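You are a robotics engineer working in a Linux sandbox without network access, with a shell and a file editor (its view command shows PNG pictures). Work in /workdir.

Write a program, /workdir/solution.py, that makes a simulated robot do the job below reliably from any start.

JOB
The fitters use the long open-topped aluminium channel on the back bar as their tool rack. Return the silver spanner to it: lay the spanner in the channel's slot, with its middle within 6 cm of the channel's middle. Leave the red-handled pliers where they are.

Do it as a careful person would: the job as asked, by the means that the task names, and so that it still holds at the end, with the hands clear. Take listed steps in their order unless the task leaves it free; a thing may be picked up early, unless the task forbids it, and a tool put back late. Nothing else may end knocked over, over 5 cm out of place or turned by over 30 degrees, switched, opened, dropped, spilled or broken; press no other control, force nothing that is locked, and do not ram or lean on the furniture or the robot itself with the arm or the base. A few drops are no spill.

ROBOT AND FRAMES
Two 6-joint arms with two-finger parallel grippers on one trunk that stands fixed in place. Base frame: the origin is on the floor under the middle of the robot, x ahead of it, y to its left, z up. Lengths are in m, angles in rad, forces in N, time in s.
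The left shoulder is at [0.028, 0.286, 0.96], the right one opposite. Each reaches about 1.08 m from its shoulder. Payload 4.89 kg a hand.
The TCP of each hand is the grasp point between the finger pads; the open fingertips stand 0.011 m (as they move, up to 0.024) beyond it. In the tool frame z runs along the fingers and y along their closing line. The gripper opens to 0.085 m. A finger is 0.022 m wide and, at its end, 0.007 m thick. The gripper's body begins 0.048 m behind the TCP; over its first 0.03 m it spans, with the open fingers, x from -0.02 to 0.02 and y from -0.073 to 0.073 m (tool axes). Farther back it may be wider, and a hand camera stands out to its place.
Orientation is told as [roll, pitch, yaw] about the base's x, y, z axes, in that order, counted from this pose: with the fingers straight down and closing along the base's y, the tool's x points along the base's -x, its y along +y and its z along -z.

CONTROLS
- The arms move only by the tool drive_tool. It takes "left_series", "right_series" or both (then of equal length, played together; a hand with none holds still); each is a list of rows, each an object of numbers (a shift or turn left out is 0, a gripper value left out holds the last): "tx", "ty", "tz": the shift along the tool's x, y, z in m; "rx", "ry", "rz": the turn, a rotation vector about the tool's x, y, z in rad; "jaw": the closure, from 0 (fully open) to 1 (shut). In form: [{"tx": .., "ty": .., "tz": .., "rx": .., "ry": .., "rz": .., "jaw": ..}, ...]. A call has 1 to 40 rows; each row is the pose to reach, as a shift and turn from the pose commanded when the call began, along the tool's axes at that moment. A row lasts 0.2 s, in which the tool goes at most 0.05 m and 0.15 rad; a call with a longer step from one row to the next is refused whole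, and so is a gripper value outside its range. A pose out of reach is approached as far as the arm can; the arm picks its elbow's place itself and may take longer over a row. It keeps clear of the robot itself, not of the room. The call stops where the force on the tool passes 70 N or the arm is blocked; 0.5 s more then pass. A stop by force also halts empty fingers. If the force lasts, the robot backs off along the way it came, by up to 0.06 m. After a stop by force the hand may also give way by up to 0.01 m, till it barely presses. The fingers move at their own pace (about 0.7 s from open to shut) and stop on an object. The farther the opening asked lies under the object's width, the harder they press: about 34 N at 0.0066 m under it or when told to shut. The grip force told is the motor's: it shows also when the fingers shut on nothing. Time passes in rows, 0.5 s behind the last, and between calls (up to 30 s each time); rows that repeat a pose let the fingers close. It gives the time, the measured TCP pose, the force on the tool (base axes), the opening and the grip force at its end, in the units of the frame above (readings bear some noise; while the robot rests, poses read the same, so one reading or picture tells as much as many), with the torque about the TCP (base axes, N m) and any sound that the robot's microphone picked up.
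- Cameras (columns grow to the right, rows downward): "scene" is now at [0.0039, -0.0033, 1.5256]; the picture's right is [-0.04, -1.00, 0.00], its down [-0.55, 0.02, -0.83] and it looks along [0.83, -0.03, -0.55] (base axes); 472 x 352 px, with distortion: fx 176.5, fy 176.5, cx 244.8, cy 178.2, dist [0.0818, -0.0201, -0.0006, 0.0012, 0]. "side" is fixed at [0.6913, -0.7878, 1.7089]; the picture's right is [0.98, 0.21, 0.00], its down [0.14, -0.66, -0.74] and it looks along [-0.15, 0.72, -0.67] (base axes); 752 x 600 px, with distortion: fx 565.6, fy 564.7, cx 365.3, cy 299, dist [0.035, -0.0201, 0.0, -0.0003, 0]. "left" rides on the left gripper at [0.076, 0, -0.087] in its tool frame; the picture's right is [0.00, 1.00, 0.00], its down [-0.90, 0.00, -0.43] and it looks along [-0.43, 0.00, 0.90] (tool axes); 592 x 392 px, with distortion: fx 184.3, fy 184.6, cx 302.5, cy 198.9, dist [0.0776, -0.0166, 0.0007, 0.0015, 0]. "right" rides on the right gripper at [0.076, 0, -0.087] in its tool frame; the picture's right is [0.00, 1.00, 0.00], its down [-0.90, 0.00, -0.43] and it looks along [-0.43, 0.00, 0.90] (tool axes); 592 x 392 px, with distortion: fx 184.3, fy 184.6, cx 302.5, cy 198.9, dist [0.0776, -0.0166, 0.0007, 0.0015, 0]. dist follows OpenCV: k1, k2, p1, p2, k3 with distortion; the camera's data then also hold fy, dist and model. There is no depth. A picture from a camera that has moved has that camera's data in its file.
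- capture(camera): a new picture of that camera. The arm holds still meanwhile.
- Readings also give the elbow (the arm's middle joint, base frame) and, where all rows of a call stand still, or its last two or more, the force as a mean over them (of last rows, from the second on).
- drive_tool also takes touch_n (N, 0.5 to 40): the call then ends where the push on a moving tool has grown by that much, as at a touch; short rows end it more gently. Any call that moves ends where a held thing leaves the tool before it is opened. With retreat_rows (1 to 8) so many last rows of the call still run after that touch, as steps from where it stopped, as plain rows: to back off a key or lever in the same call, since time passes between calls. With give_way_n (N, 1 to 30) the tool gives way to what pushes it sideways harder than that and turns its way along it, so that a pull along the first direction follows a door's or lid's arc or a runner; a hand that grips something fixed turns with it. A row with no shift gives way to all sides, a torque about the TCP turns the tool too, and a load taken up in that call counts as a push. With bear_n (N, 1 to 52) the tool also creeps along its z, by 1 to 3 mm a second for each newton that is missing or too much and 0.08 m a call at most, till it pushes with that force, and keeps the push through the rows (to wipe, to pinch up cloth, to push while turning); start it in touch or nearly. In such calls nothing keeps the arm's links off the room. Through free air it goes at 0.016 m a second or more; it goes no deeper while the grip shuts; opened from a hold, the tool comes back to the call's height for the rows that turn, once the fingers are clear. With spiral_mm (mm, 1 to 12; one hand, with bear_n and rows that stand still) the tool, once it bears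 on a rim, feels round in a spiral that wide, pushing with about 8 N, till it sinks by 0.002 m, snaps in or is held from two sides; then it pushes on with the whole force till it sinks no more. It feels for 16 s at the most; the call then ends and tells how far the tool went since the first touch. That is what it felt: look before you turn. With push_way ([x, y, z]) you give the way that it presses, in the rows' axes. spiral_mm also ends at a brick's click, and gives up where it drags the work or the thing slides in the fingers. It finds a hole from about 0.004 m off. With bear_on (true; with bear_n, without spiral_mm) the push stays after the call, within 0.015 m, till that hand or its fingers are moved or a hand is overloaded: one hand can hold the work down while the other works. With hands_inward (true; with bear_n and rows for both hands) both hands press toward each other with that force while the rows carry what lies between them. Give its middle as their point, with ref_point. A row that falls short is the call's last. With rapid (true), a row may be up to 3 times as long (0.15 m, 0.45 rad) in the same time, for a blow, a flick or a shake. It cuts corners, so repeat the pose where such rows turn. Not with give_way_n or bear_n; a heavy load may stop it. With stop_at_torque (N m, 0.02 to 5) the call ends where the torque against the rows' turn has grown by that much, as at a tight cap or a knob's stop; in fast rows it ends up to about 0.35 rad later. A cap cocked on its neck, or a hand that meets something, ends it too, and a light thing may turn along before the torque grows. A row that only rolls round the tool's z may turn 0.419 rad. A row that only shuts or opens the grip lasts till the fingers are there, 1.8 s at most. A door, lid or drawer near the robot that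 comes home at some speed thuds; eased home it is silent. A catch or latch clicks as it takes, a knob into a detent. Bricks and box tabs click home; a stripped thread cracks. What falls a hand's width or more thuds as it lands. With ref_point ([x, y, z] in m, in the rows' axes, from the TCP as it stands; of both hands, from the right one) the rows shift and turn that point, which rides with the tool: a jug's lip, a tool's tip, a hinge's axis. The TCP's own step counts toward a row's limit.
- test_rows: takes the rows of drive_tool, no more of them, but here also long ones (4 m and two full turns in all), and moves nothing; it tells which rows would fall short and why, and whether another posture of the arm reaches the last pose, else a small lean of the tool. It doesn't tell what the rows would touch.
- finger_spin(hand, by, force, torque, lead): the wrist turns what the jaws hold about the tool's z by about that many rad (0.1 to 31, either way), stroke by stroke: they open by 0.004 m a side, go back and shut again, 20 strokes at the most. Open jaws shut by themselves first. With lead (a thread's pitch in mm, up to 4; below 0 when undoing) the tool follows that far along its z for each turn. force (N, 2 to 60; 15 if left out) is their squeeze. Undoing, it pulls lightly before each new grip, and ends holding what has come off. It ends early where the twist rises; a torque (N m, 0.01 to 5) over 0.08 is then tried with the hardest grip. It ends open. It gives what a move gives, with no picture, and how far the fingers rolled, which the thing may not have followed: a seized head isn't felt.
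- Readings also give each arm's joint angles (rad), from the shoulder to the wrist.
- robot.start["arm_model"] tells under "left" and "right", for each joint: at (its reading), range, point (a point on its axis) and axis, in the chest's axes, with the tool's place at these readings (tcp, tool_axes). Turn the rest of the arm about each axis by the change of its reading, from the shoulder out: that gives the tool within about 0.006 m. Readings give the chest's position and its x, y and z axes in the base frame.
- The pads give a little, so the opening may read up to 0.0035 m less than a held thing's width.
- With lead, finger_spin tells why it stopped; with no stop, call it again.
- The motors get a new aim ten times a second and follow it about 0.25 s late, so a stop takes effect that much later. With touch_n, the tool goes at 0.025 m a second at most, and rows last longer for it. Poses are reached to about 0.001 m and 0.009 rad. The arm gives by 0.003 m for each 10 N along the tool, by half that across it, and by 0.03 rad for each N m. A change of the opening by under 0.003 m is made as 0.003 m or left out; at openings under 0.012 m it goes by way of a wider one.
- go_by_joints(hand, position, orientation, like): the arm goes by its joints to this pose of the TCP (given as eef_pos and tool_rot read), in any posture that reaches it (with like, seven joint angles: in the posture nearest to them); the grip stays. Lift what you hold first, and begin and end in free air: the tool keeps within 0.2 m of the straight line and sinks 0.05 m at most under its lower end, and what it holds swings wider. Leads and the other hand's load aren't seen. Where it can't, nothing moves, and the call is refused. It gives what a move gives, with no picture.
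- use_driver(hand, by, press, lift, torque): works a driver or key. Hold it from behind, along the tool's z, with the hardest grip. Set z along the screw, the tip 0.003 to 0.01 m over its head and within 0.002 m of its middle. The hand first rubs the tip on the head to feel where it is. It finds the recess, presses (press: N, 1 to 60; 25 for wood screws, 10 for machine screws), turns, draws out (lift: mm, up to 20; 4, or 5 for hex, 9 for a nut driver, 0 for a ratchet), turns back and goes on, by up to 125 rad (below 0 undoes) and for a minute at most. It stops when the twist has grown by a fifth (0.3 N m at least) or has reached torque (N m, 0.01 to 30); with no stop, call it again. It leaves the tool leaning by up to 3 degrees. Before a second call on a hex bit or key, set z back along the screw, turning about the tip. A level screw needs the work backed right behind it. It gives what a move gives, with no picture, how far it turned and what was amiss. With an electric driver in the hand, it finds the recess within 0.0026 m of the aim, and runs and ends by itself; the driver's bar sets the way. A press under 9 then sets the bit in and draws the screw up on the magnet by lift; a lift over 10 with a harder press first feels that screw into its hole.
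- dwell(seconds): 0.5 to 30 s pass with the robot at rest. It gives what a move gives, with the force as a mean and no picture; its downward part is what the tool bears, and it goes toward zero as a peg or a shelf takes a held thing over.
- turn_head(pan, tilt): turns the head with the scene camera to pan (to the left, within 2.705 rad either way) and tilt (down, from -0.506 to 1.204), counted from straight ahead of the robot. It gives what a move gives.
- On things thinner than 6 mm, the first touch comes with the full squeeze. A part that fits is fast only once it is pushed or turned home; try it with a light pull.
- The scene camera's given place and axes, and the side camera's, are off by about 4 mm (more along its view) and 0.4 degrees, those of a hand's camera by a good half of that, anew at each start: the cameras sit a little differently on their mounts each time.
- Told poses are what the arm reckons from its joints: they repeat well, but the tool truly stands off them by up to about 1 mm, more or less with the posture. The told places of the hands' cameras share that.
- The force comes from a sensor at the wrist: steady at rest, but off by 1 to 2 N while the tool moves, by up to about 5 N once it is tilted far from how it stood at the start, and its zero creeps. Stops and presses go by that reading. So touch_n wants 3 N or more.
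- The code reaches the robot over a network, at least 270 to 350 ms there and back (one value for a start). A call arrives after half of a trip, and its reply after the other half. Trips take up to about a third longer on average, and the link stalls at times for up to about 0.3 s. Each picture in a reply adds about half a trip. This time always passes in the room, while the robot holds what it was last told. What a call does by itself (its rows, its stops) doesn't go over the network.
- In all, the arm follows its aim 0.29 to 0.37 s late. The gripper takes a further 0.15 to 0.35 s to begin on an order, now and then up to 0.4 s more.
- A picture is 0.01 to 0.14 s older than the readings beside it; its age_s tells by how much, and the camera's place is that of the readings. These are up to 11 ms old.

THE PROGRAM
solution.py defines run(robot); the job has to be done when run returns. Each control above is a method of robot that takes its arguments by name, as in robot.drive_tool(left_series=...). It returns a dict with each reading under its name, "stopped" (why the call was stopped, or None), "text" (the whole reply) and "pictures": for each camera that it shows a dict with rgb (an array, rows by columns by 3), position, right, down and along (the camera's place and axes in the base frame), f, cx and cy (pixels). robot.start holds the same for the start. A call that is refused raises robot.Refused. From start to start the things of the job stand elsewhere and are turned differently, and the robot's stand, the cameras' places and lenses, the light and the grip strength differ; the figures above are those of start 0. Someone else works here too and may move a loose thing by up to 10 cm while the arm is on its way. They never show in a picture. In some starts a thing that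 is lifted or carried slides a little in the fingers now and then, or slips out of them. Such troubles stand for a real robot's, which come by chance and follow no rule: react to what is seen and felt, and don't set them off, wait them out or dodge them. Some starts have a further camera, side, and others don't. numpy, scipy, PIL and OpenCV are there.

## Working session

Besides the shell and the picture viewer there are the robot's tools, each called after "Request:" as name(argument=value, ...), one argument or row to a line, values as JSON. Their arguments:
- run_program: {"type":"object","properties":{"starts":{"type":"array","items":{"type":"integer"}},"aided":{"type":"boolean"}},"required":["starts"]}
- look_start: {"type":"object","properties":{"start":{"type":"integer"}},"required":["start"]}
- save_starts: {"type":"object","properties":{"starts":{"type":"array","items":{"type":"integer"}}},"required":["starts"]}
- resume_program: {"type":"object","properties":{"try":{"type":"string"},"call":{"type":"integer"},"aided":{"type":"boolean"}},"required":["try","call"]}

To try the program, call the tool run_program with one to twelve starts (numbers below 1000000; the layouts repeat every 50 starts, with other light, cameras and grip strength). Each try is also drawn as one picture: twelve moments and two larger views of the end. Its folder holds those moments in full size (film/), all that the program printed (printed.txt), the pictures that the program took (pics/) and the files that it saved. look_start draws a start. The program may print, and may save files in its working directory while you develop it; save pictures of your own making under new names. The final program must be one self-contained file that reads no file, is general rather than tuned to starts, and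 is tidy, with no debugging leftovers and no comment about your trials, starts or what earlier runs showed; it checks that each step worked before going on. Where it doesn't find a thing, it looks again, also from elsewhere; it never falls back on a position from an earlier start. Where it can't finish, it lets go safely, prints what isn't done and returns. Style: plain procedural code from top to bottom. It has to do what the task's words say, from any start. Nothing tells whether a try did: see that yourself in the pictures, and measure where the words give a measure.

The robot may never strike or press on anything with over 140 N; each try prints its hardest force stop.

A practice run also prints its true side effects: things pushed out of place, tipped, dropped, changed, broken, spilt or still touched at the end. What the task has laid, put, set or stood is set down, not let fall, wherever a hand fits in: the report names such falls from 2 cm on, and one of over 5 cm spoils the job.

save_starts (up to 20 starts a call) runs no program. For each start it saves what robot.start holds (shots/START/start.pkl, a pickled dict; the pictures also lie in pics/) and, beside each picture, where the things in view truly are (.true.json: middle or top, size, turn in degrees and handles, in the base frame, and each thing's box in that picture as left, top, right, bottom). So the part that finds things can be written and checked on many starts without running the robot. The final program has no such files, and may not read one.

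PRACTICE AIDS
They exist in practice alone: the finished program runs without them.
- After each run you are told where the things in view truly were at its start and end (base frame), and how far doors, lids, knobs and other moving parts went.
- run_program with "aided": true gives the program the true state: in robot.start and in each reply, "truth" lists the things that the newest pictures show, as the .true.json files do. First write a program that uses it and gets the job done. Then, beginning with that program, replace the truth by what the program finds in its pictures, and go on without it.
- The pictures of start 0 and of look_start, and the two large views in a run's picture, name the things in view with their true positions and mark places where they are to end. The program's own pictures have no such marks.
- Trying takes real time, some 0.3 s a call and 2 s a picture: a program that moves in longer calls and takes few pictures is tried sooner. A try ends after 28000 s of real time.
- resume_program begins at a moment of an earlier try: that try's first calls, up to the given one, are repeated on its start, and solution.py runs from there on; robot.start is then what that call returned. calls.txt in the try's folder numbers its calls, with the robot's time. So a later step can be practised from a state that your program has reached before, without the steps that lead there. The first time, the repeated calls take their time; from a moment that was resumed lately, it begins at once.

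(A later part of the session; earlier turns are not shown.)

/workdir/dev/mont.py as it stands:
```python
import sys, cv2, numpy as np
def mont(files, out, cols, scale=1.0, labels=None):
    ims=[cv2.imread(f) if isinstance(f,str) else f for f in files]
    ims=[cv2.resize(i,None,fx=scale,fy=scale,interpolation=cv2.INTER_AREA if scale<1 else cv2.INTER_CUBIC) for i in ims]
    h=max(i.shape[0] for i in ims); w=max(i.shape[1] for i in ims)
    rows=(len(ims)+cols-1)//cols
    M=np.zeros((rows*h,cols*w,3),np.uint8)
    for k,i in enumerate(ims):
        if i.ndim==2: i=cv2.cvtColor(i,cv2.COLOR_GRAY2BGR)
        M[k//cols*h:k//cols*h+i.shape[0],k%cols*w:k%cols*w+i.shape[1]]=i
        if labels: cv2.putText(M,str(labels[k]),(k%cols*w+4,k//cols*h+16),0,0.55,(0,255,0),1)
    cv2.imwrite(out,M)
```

View /workdir/view/m_scene.png

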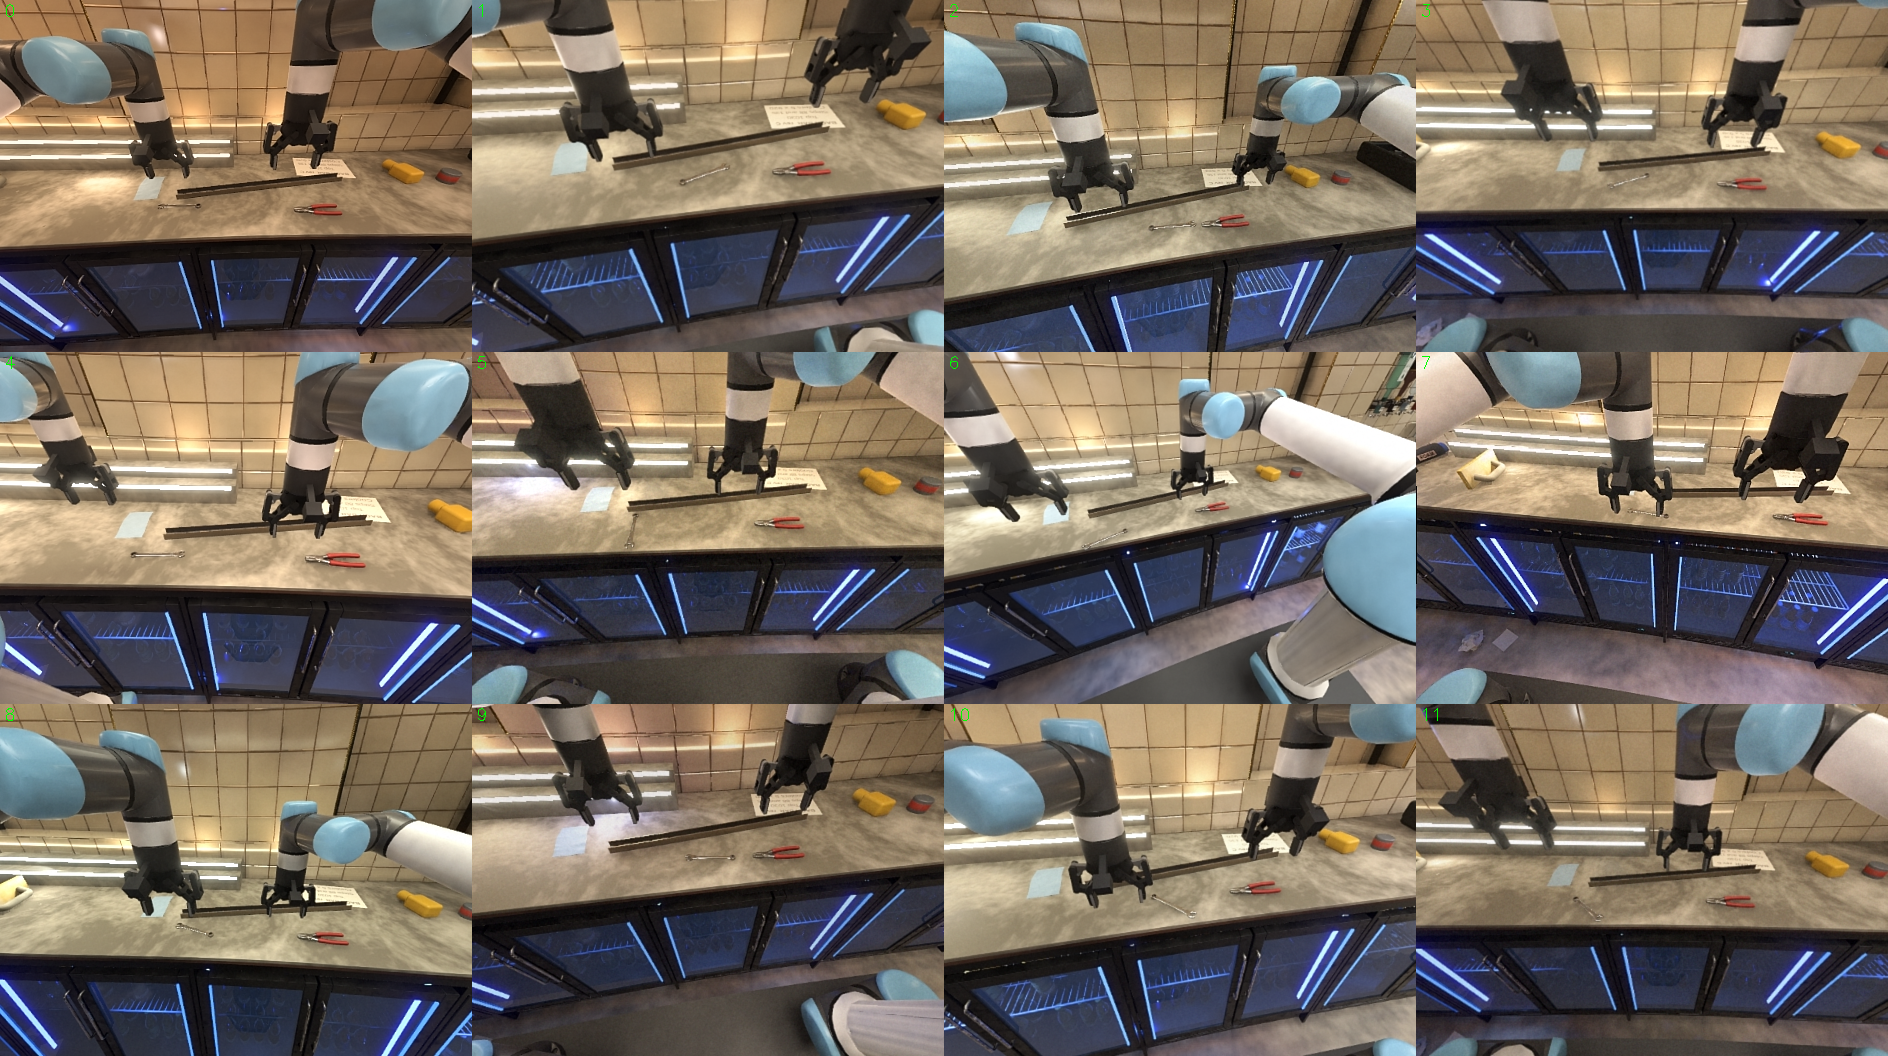

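View /workdir/view/m_left.png

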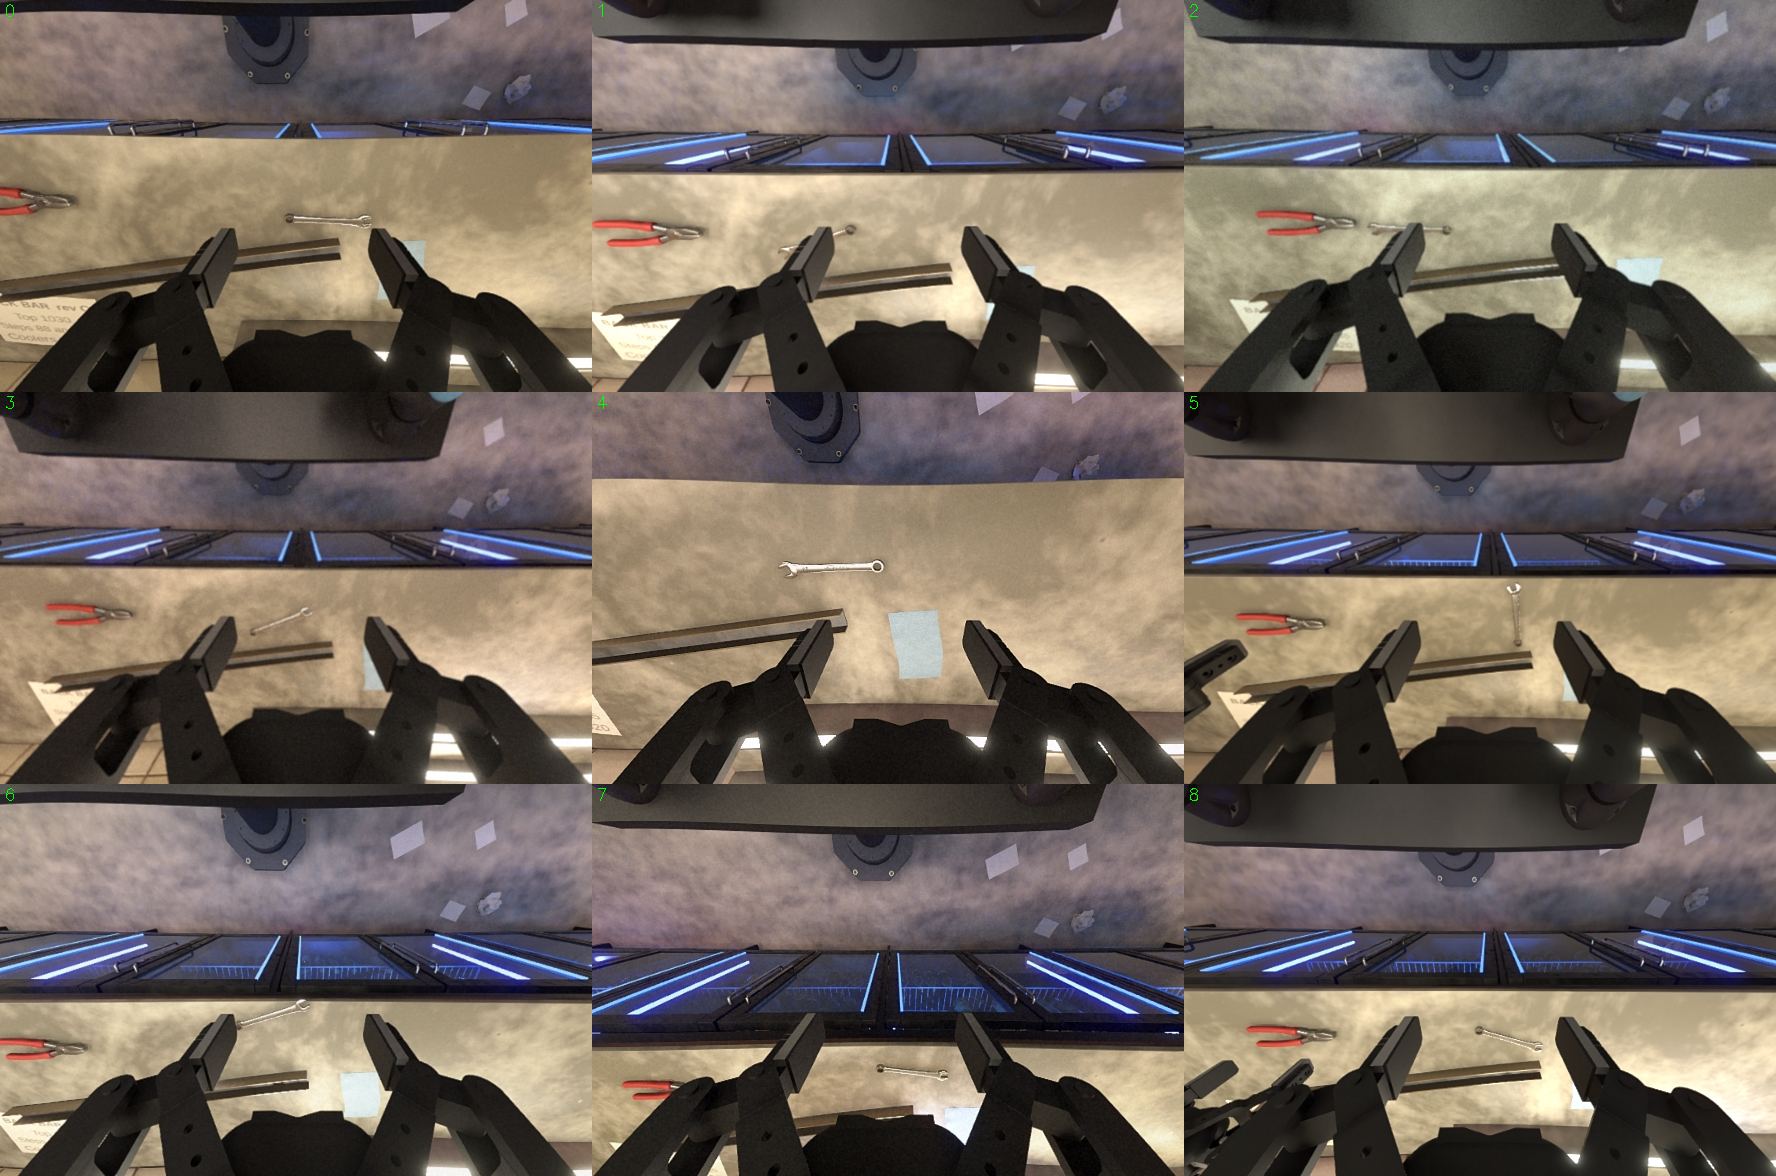

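View /workdir/view/m_side.png

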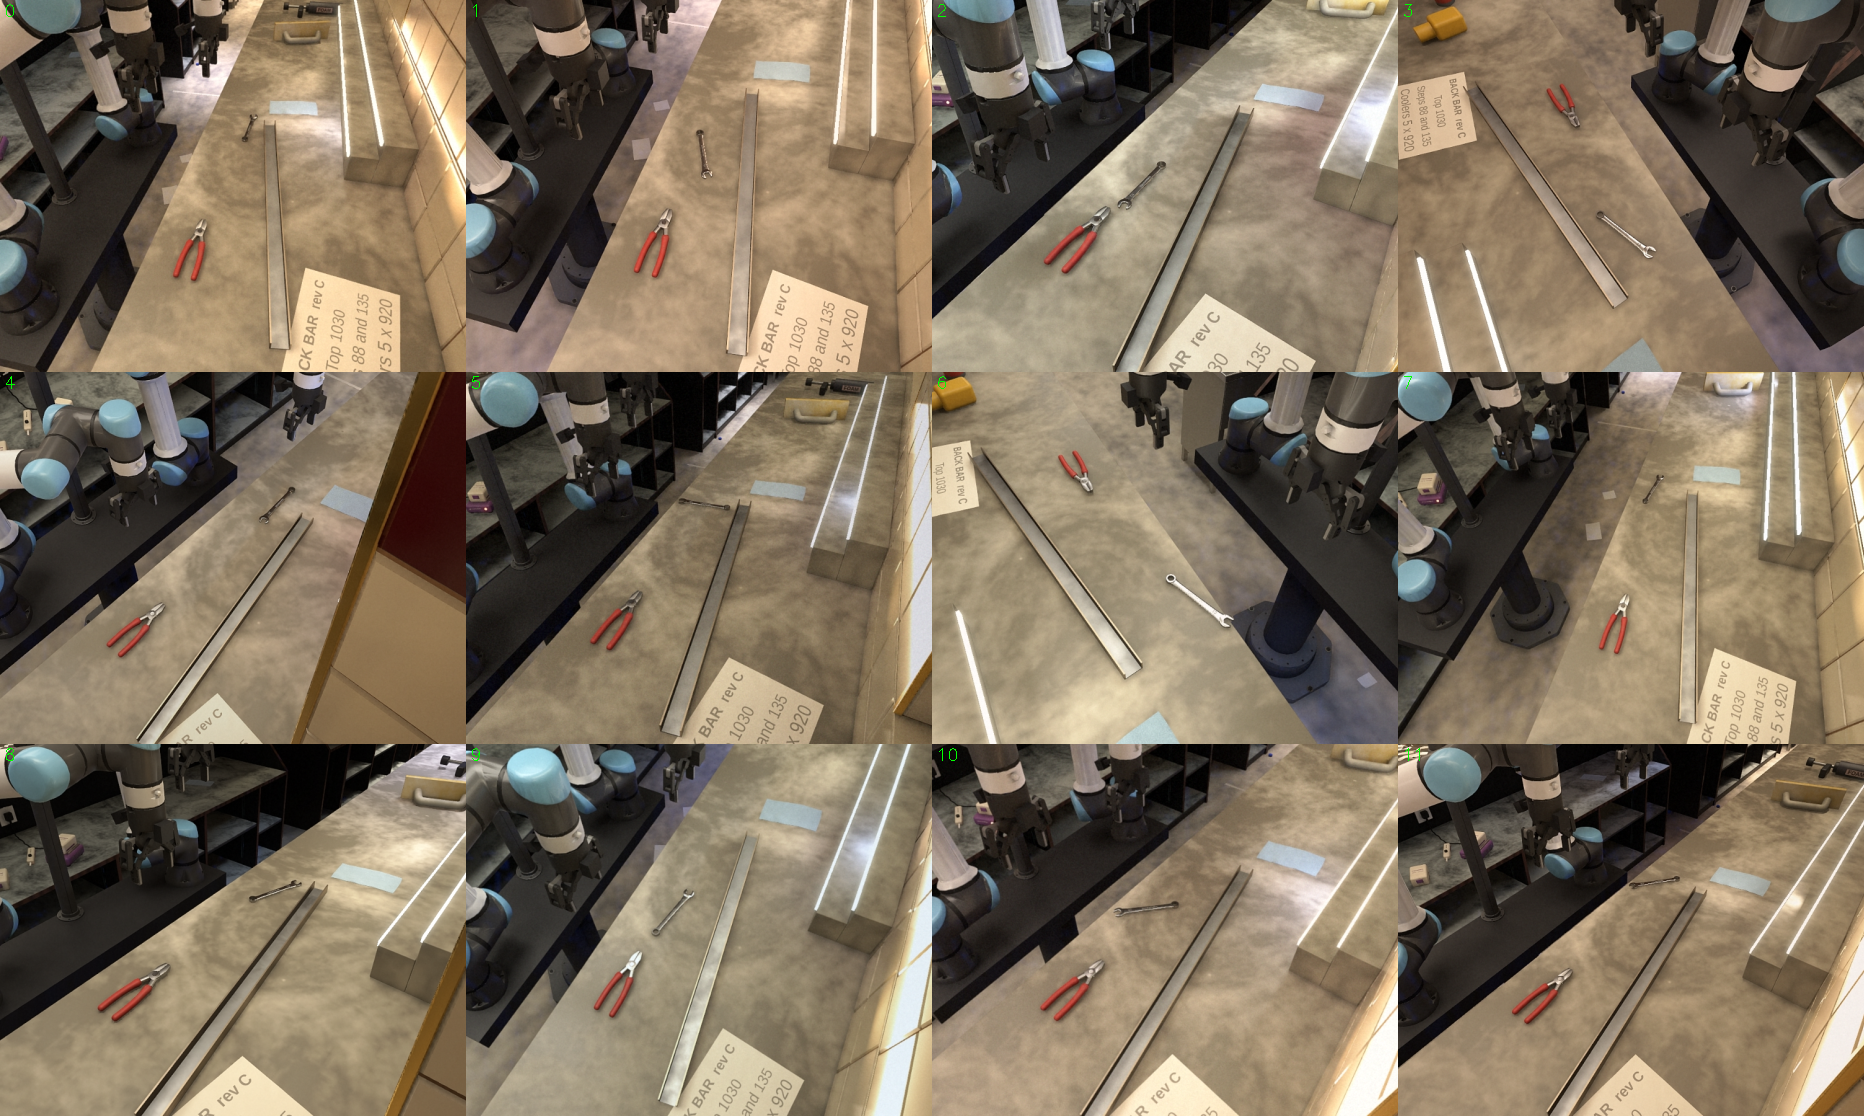

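```bash
cd /workdir; cat > dev/explore1.py <<'E'
import numpy as np, pickle
from scipy.spatial.transform import Rotation as Rot
R0=np.diag([-1.,1,-1])
def Rof(rpy): return Rot.from_euler('xyz',rpy).as_matrix()@R0
LOG=[]
class S: pass
def run(robot):
    st=robot.start
    print(st['truth'])
    cur={'r':st}
    def pose(h):
        r=cur['r']; return np.array(r[h+'_eef_pos']),Rof(r[h+'_tool_rot'])
    def move(h,p,R,jaw=None,step=0.04,**kw):
        p0,Ra=pose(h)
        d=Ra.T@(np.array(p)-p0); rv=Rot.from_matrix(Ra.T@R).as_rotvec()
        n=int(max(1,np.ceil(np.linalg.norm(d)/step),np.ceil(np.linalg.norm(rv)/0.13)))
        rows=[]
        for k in range(1,n+1):
            a=k/n
            row=dict(zip(['tx','ty','tz','rx','ry','rz'],map(float,list(d*a)+list(rv*a))))
            if jaw is not None: row['jaw']=jaw
            rows.append(row)
        r=robot.drive_tool(**{h+'_series':rows},**kw)
        cur['r']={**cur['r'],**r}
        print('move',h,np.round(p,4),'->',r[h+'_eef_pos'],r[h+'_tool_rot'],'F',r[h+'_wrist_force'],'open',r[h+'_opening'],r[h+'_grip_force'],r['stopped'],list(r['pictures']),'t',r['time_s'])
        return r
    def cap(c,tag):
        r=robot.capture(camera=c)
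        LOG.append((tag,r['pictures'][c],{k:v for k,v in r.items() if k not in('pictures',)}))
        return r
    T={t['name']:t for t in st['truth']} if isinstance(st['truth'],list) else None
    sp=T['spanner']; ch=T['aluminium channel']
    c=np.array(sp['centre']); yaw=np.radians(sp['yaw'])
    h='left'
    psi=(yaw+np.pi+np.pi)%(2*np.pi)-np.pi
    R=Rof([0,0,psi])
    r=move('right',[0.40,-0.45,1.30],Rof([0,0,0]))
    print(r['text'])
    for z in (1.2,1.12,1.08):
        move(h,[c[0],c[1],z],R)
        r=cap(h,f'sp{z}')
    print(r['text'])
    print(r.keys())
    move(h,[c[0],c[1],1.08],R,jaw=0.6)
    move(h,[c[0],c[1],1.08],R,jaw=0.6)
    cap(h,'half')
    move(h,[c[0],c[1],1.035],R,step=0.004,touch_n=4)
    p,_=pose(h)
    move(h,p+[0,0,0.003],R)
    cap(h,'down')
    p,_=pose(h)
    r=robot.drive_tool(left_series=[{'jaw':1.0}]); cur['r']={**cur['r'],**r}; print(r['text'])
    cap(h,'grip')
    move(h,p+[0,0,0.04],R,step=0.01)
    cap(h,'lift')
    cc=np.array(ch['centre']); cy=np.radians(ch['yaw'])+np.pi/2
    if abs(cy-psi)>np.pi/2: cy-=np.pi
    Rc=Rof([0,0,cy])
    move(h,[cc[0],cc[1],p[2]+0.04],Rc)
    move(h,[cc[0],cc[1],p[2]+0.04],Rc)
    cap(h,'over')
    cap('side','over')
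    move(h,[cc[0],cc[1],p[2]-0.005],Rc,step=0.003,touch_n=4)
    cap(h,'in')
    cap('side','in')
    o=cur['r'][h+'_opening']
    r=robot.drive_tool(left_series=[{'jaw':1-(o+0.005)/0.085}]); cur['r']={**cur['r'],**r}; print(r['text'])
    cap(h,'rel')
    p,_=pose(h)
    move(h,p+[0,0,0.05],Rc,step=0.01)
    cap(h,'up')
    move(h,p+[0,0,0.1],Rc,jaw=0)
    cap(h,'up2')
    pickle.dump(LOG,open('log.pkl','wb'))
E
cp dev/explore1.py solution.py
```

```text
(no output)
```

Request:
run_program(
  starts=[0],
  aided=true,
)

```text
start 0: the program ran to its end; ended at 42 s after 30 calls; force stops 0; side effects: none; picture: runs/002_start0/film.png
truly, at the start (base frame, m): spanner middle [0.554, 0.243, 1.034], turned 87.0 degrees; aluminium channel middle [0.675, -0.11, 1.042], turned 8.0 degrees; pliers middle [0.518, -0.299, 1.038], turned 90.0 degrees; face mask middle [0.692, 0.413, 1.031], its own corners [[0.611, 0.352, 1.031], [0.783, 0.376, 1.031], [0.774, 0.47, 1.031], [0.602, 0.445, 1.032]], 100% lying open
truly, at the end (base frame, m): spanner middle [0.609, 0.087, 1.034], turned 102.0 degrees; aluminium channel middle [0.675, -0.11, 1.042], turned 8.0 degrees; pliers middle [0.518, -0.299, 1.038], turned 90.0 degrees; drawing sheet middle [0.85, -0.45, 1.03], its own corners [[0.93, -0.603, 1.03], [0.968, -0.325, 1.031], [0.77, -0.297, 1.031], [0.732, -0.575, 1.03]], 100% lying open
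84, 0.411, 1.3841]
right_eef_pos: [0.3999, -0.4496, 1.3004]
right_tool_rot: [0.0, -0.002, 0.002]
right_wrist_force: [-0.2, 0.0, 0.1]
right_mean force: [0.01, 0.05, -0.14]
right_moment: [0.0, -0.02, 0.0]
right_opening: 0.0851
right_grip_force: 0.1
right_joint angles: [-0.49, -0.325, 0.0, 1.419, 1.098, 1.571, -0.492]
right_elbow: [-0.0558, -0.35, 1.3631]
left joints allow a turn about the tool's z of: [1.396, -4.538]
chest position: [-0.0002, -0.0, 0.96]
chest axes: [[1.0, 0.0, 0.0], [0.0, 1.0, 0.0], [0.0, 0.0, 1.0]]
head pan, tilt: [-0.037, 0.583]
move left [0.5543 0.2428 1.0955] -> [0.554, 0.2428, 1.0955] [-0.003, 0.0, -1.623] F [-0.8, -0.1, -0.5] open 0.0136 33.7 None [] t 23.5
move left [ 0.675  -0.11    1.0955] -> [0.6317, 0.0132, 1.0955] [-0.002, 0.007, -1.503] F [-0.3, 0.1, 0.0] open 0.0 27.0 stopped in row 7 (left hand): the held thing left the tool; the commanded pose is now the measured one [] t 26.4
move left [ 0.675  -0.11    1.0955] -> [0.6748, -0.1095, 1.0958] [0.0, 0.003, -1.429] F [-0.2, -0.1, 0.3] open 0.0 27.0 None [] t 28.3
move left [ 0.675  -0.11    1.0505] -> [0.6753, -0.1102, 1.0557] [0.0, 0.002, -1.429] F [-0.3, 0.3, 1.2] open 0.0 23.9 stopped in row 16 (left hand): the force on the tool changed by as much as was asked; the commanded pose now lies on the row's line, as far along as the tool got [] t 33.6
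time_s: 36.6
left_eef_pos: [0.6753, -0.1102, 1.056]
left_tool_rot: [0.0, 0.002, -1.429]
left_wrist_force: [0.0, 0.1, 1.4]
left_mean force: [-0.35, 0.21, 1.1]
left_moment: [0.03, -0.1, 0.03]
left_opening: 0.0048
left_grip_force: 0.0
left_joint angles: [0.546, 0.826, 0.0, 0.616, 1.442, 1.573, -0.883]
left_elbow: [0.323, 0.2521, 1.2481]
right_eef_pos: [0.3999, -0.4495, 1.3004]
right_tool_rot: [0.0, -0.002, 0.002]
right_wrist_force: [-0.6, 0.2, 0.0]
right_mean force: [-0.38, 0.07, -0.01]
right_moment: [-0.02, -0.08, 0.02]
right_opening: 0.0851
right_grip_force: 0.0
right_joint angles: [-0.49, -0.325, 0.0, 1.421, 1.098, 1.571, -0.492]
right_elbow: [-0.0558, -0.35, 1.3631]
left joints allow a turn about the tool's z of: [2.094, -3.84]
chest position: [-0.0002, -0.0, 0.96]
chest axes: [[1.0, 0.0, 0.0], [0.0, 1.0, 0.0], [0.0, 0.0, 1.0]]
head pan, tilt: [-0.037, 0.583]
move left [ 0.6753 -0.1102  1.106 ] -> [0.6753, -0.1099, 1.1054] [0.002, -0.005, -1.435] F [-0.5, -0.5, -0.2] open 0.0048 0.0 None [] t 39.4
move left [ 0.6753 -0.1102  1.156 ] -> [0.6747, -0.11, 1.1404] [0.004, -0.008, -1.437] F [0.3, -0.8, -0.3] open 0.0851 0.1 None [] t 41.6
```

```bash
cd /workdir; ls runs/002_start0 runs/002_start0/pics; grep -E "^move|dict_keys|^left_opening|^left_grip|slid|stopped" runs/002_start0/printed.txt | cut -c1-700; cat runs/002_start0/calls.txt | cut -c1-150 | head -8
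```

```text
runs/002_start0:
calls.txt
film
film.png
log.pkl
pics
printed.txt
solution.py

runs/002_start0/pics:
000_left.json
000_left.png
000_right.json
000_right.png
000_scene.json
000_scene.png
000_side.json
000_side.png
004_left.json
004_left.png
006_left.json
006_left.png
008_left.json
008_left.png
012_left.json
012_left.png
016_left.json
016_left.png
018_left.json
018_left.png
020_left.json
020_left.png
024_left.json
024_left.png
025_side.json
025_side.png
028_left.json
028_left.png
029_side.json
029_side.png
032_left.json
032_left.png
034_left.json
034_left.png
037_left.json
037_left.png
move right [ 0.4  -0.45  1.3 ] -> [0.3998, -0.4495, 1.3004] [0.004, -0.002, 0.002] F [-0.1, -0.1, 0.3] open 0.0851 0.0 None [] t 2.7
left_opening: 0.0851
left_grip_force: 0.1
move left [0.554 0.243 1.2  ] -> [0.5546, 0.2429, 1.1999] [-0.002, 0.0, -1.623] F [-0.1, -0.1, -0.1] open 0.0851 0.0 None [] t 6.4
move left [0.554 0.243 1.12 ] -> [0.554, 0.2428, 1.1199] [-0.002, 0.0, -1.623] F [0.0, -0.5, 0.1] open 0.0851 0.1 None [] t 8.4
move left [0.554 0.243 1.08 ] -> [0.5542, 0.2438, 1.0796] [0.001, 0.0, -1.623] F [-0.7, -0.6, -0.1] open 0.0851 0.0 None [] t 10.2
dict_keys(['stopped', 'text', 'taken', 'truth', 'pictures'])
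move left [0.554 0.243 1.08 ] -> [0.5539, 0.2429, 1.0801] [0.003, 0.0, -1.623] F [-0.2, -0.6, 0.3] open 0.0344 0.0 None [] t 12.7
move left [0.554 0.243 1.08 ] -> [0.5539, 0.243, 1.08] [0.003, 0.0, -1.623] F [0.0, -0.7, 0.0] open 0.0344 0.0 None [] t 13.9
move left [0.554 0.243 1.035] -> [0.5543, 0.2428, 1.0525] [-0.005, 0.0, -1.623] F [-1.4, -0.2, 1.3] open 0.0344 0.1 stopped in row 10 (left hand): the force on the tool changed by as much as was asked; the commanded pose now lies on the row's line, as far along as the tool got [] t 17.3
move left [0.5543 0.2428 1.0555] -> [0.5543, 0.2428, 1.0555] [0.003, 0.0, -1.623] F [-0.4, 0.0, -0.2] open 0.0344 0.0 None [] t 18.5
left_opening: 0.0136
left_grip_force: 33.5
move left [0.5543 0.2428 1.0955] -> [0.554, 0.2428, 1.0955] [-0.003, 0.0, -1.623] F [-0.8, -0.1, -0.5] open 0.0136 33.7 None [] t 23.5
move left [ 0.675  -0.11    1.0955] -> [0.6317, 0.0132, 1.0955] [-0.002, 0.007, -1.503] F [-0.3, 0.1, 0.0] open 0.0 27.0 stopped in row 7 (left hand): the held thing left the tool; the commanded pose is now the measured one [] t 26.4
move left [ 0.675  -0.11    1.0955] -> [0.6748, -0.1095, 1.0958] [0.0, 0.003, -1.429] F [-0.2, -0.1, 0.3] open 0.0 27.0 None [] t 28.3
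move left [ 0.675  -0.11    1.0505] -> [0.6753, -0.1102, 1.0557] [0.0, 0.002, -1.429] F [-0.3, 0.3, 1.2] open 0.0 23.9 stopped in row 16 (left hand): the force on the tool changed by as much as was asked; the commanded pose now lies on the row's line, as far along as the tool got [] t 33.6
left_opening: 0.0048
left_grip_force: 0.0
move left [ 0.6753 -0.1102  1.106 ] -> [0.6753, -0.1099, 1.1054] [0.002, -0.005, -1.435] F [-0.5, -0.5, -0.2] open 0.0048 0.0 None [] t 39.4
move left [ 0.6753 -0.1102  1.156 ] -> [0.6747, -0.11, 1.1404] [0.004, -0.008, -1.437] F [0.3, -0.8, -0.3] open 0.0851 0.1 None [] t 41.6
1 2.7 s drive_tool
2 6.4 s drive_tool
3 6.7 s capture
4 8.4 s drive_tool
5 8.7 s capture
6 10.2 s drive_tool
7 10.5 s capture
8 12.7 s drive_tool
```

View /workdir/runs/002_start0/film.png

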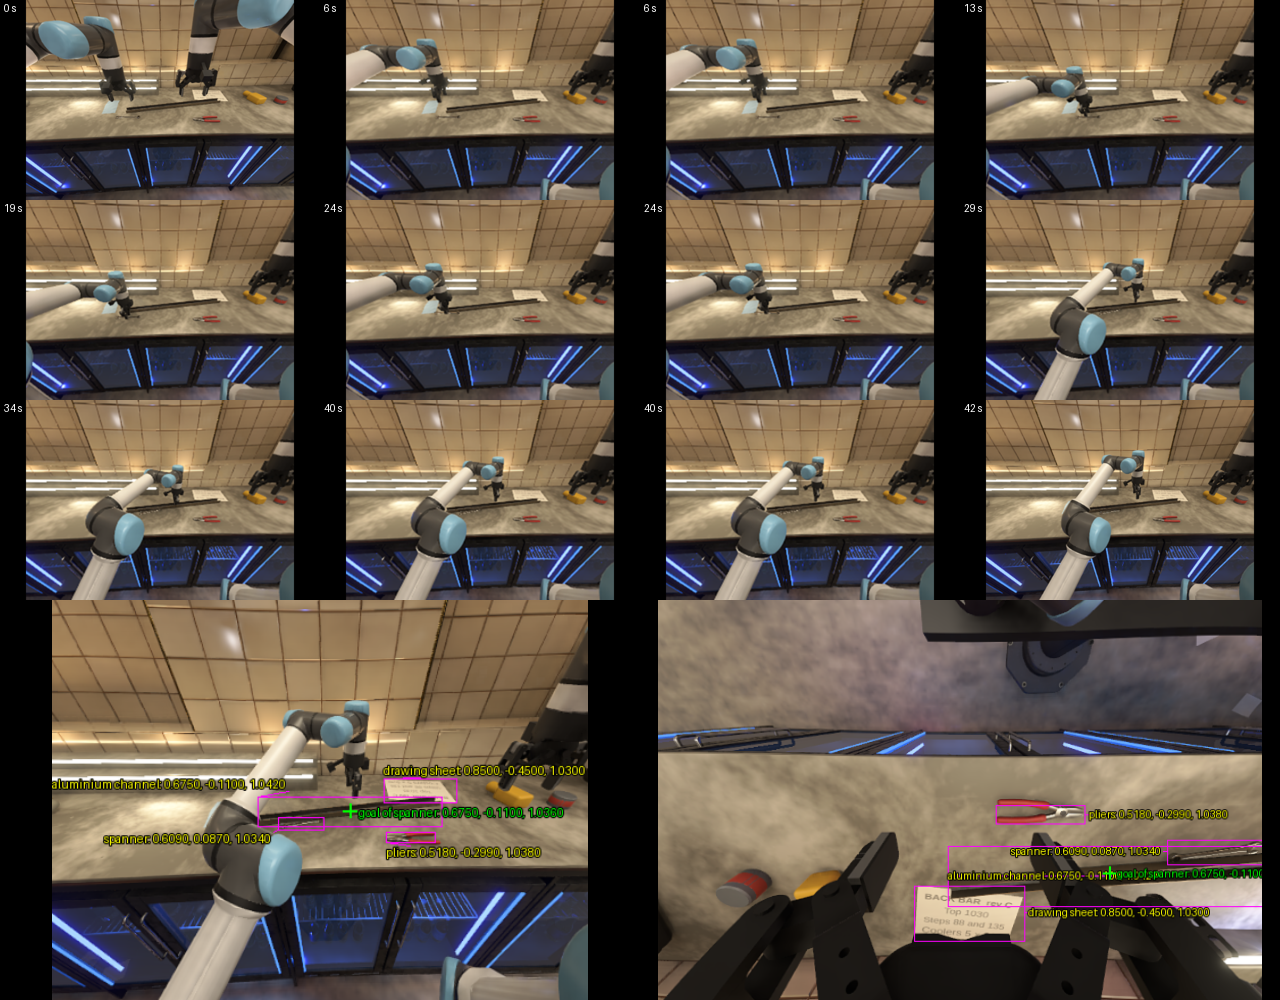

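```bash
cd /workdir; python3 -c "
import sys; sys.path.insert(0,'dev')
from mont import mont
n=['004','006','008','016','018','020','024','028','034']
mont([f'runs/002_start0/pics/{i}_left.png' for i in n],'view/a.png',3,1.0,n)
"
```

```text
(no output)
```

View /workdir/view/a.png

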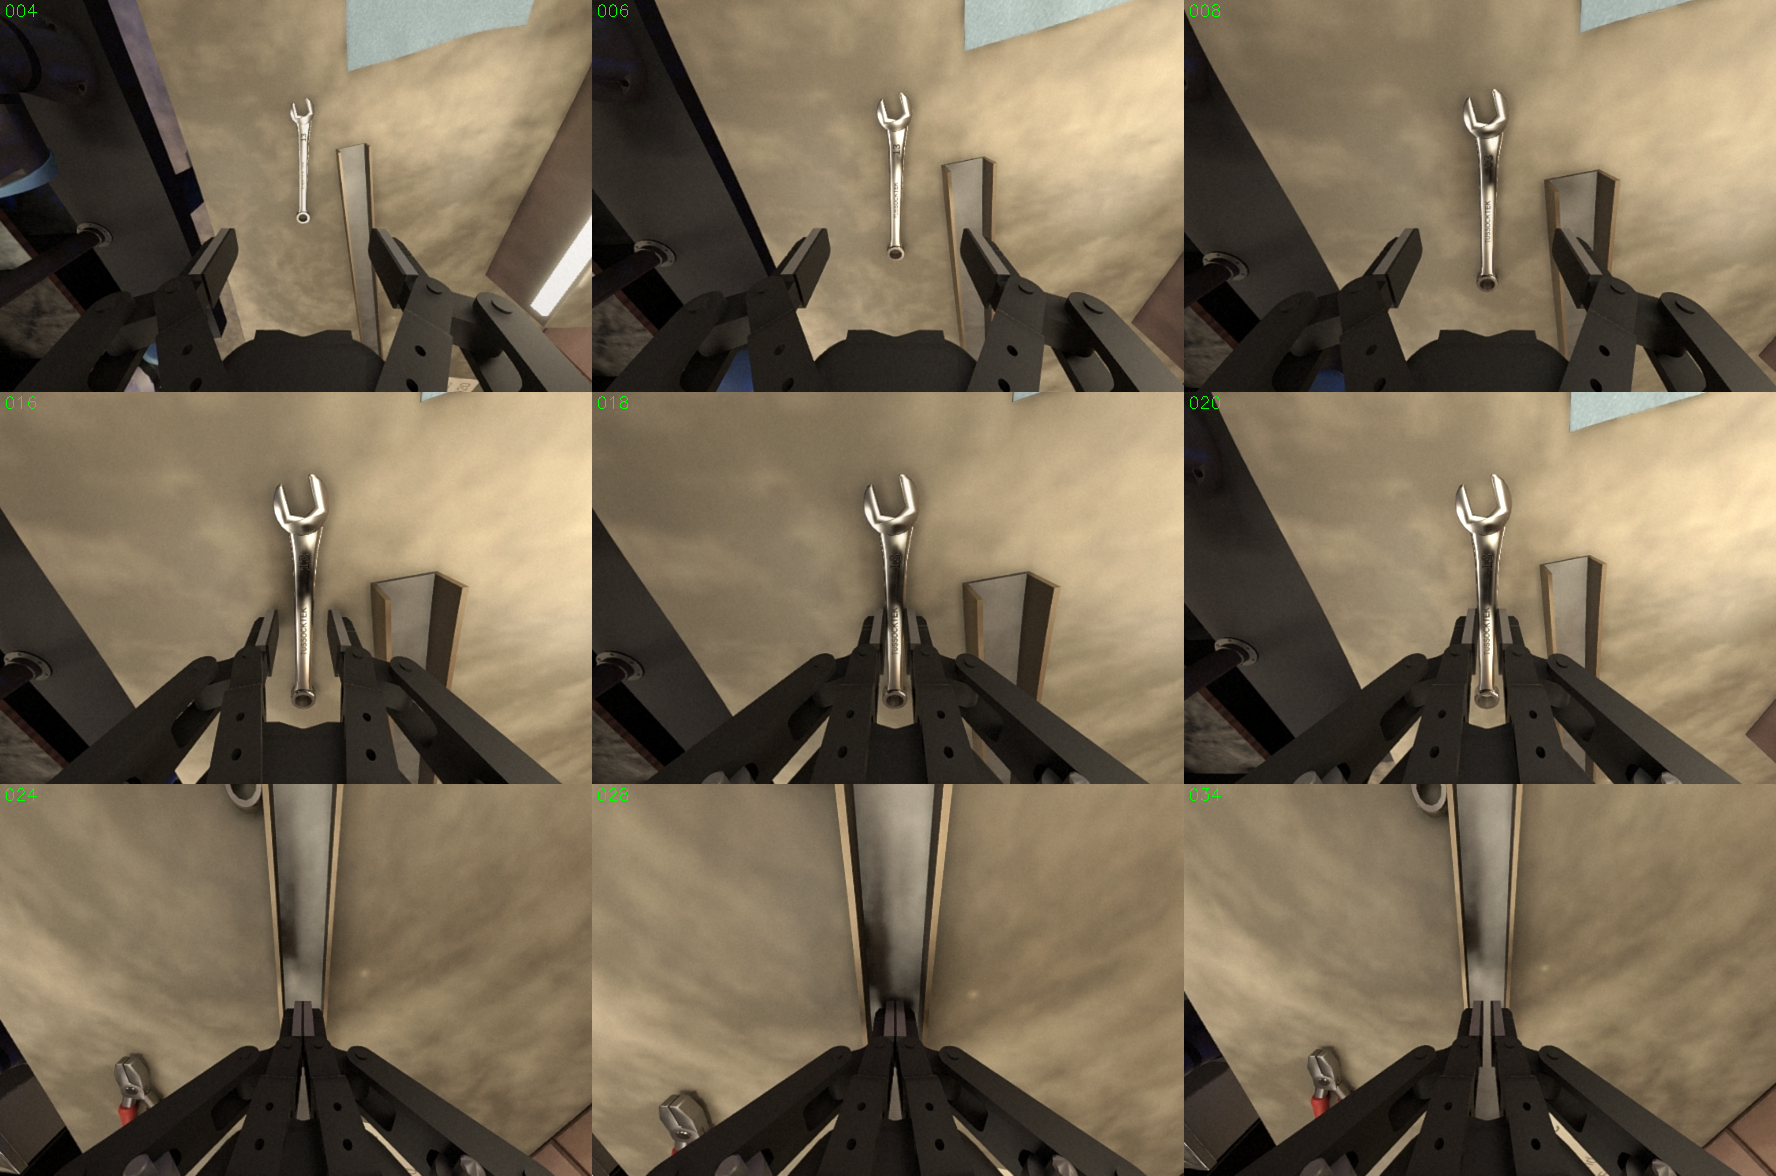

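```bash
cd /workdir; cat > dev/geo.py <<'E'
import numpy as np, cv2, json, pickle
def load(prefix):
    p=json.load(open(prefix+'.json'))
    p={k:(np.array(v) if isinstance(v,list) else v) for k,v in p.items()}
    p['rgb']=cv2.imread(prefix+'.png')[:,:,::-1].copy()
    return p
def project(pic,P):
    d=np.asarray(P,float)-pic['position']
    z=d@pic['along']; zz=np.maximum(z,1e-4)
    x=d@pic['right']/zz; y=d@pic['down']/zz
    k1,k2,p1,p2,k3=pic.get('dist',np.zeros(5))
    r2=x*x+y*y; g=1+r2*(k1+r2*(k2+r2*k3))
    u=pic['f']*(x*g+2*p1*x*y+p2*(r2+2*x*x))+pic['cx']
    v=pic.get('fy',pic['f'])*(y*g+p1*(r2+2*y*y)+2*p2*x*y)+pic['cy']
    ok=(z>0.01)&(r2<3.5)
    return np.where(ok,u,-1e3),np.where(ok,v,-1e3)
def rect(pic,c,yaw,z,L,W,res,interp=cv2.INTER_CUBIC):
    a=np.arange(-L/2,L/2+1e-9,res); b=np.arange(W/2,-W/2-1e-9,-res)
    A,B=np.meshgrid(a,b)
    P=np.stack([c[0]+A*np.cos(yaw)-B*np.sin(yaw),c[1]+A*np.sin(yaw)+B*np.cos(yaw),np.full_like(A,z)],-1)
    u,v=project(pic,P)
    return cv2.remap(pic['rgb'],u.astype('f4'),v.astype('f4'),interp)
E
python3 -c "
import sys; sys.path.insert(0,'dev')
from geo import *
from mont import mont
ims=[]
for n in ['004','006','008','016']:
    p=load(f'runs/002_start0/pics/{n}_left')
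    im=rect(p,[0.554,0.243],np.radians(87),1.035,0.2,0.044,0.000125)[:,:,::-1].copy()
    for x in range(0,im.shape[1],80): cv2.line(im,(x,0),(x,12),(0,0,255),1); cv2.putText(im,str(x//8-100),(x+2,24),0,0.4,(0,0,255),1)
    for y in range(16,im.shape[0],40): cv2.line(im,(0,y),(12,y),(0,0,255),1); cv2.putText(im,str(22-y//8),(14,y+4),0,0.4,(0,0,255),1)
    ims.append(im)
mont(ims,'view/a.png',1)
p=load('runs/002_start0/pics/028_left')
im=cv2.resize(p['rgb'][0:270,220:390,::-1],None,fx=4,fy=4,interpolation=cv2.INTER_CUBIC)
p=load('runs/002_start0/pics/016_left')
im2=cv2.resize(p['rgb'][70:340,240:480,::-1],None,fx=4,fy=4,interpolation=cv2.INTER_CUBIC)
cv2.imwrite('view/b.png',np.hstack([im,im2]))
"
```

```text
(no output)
```

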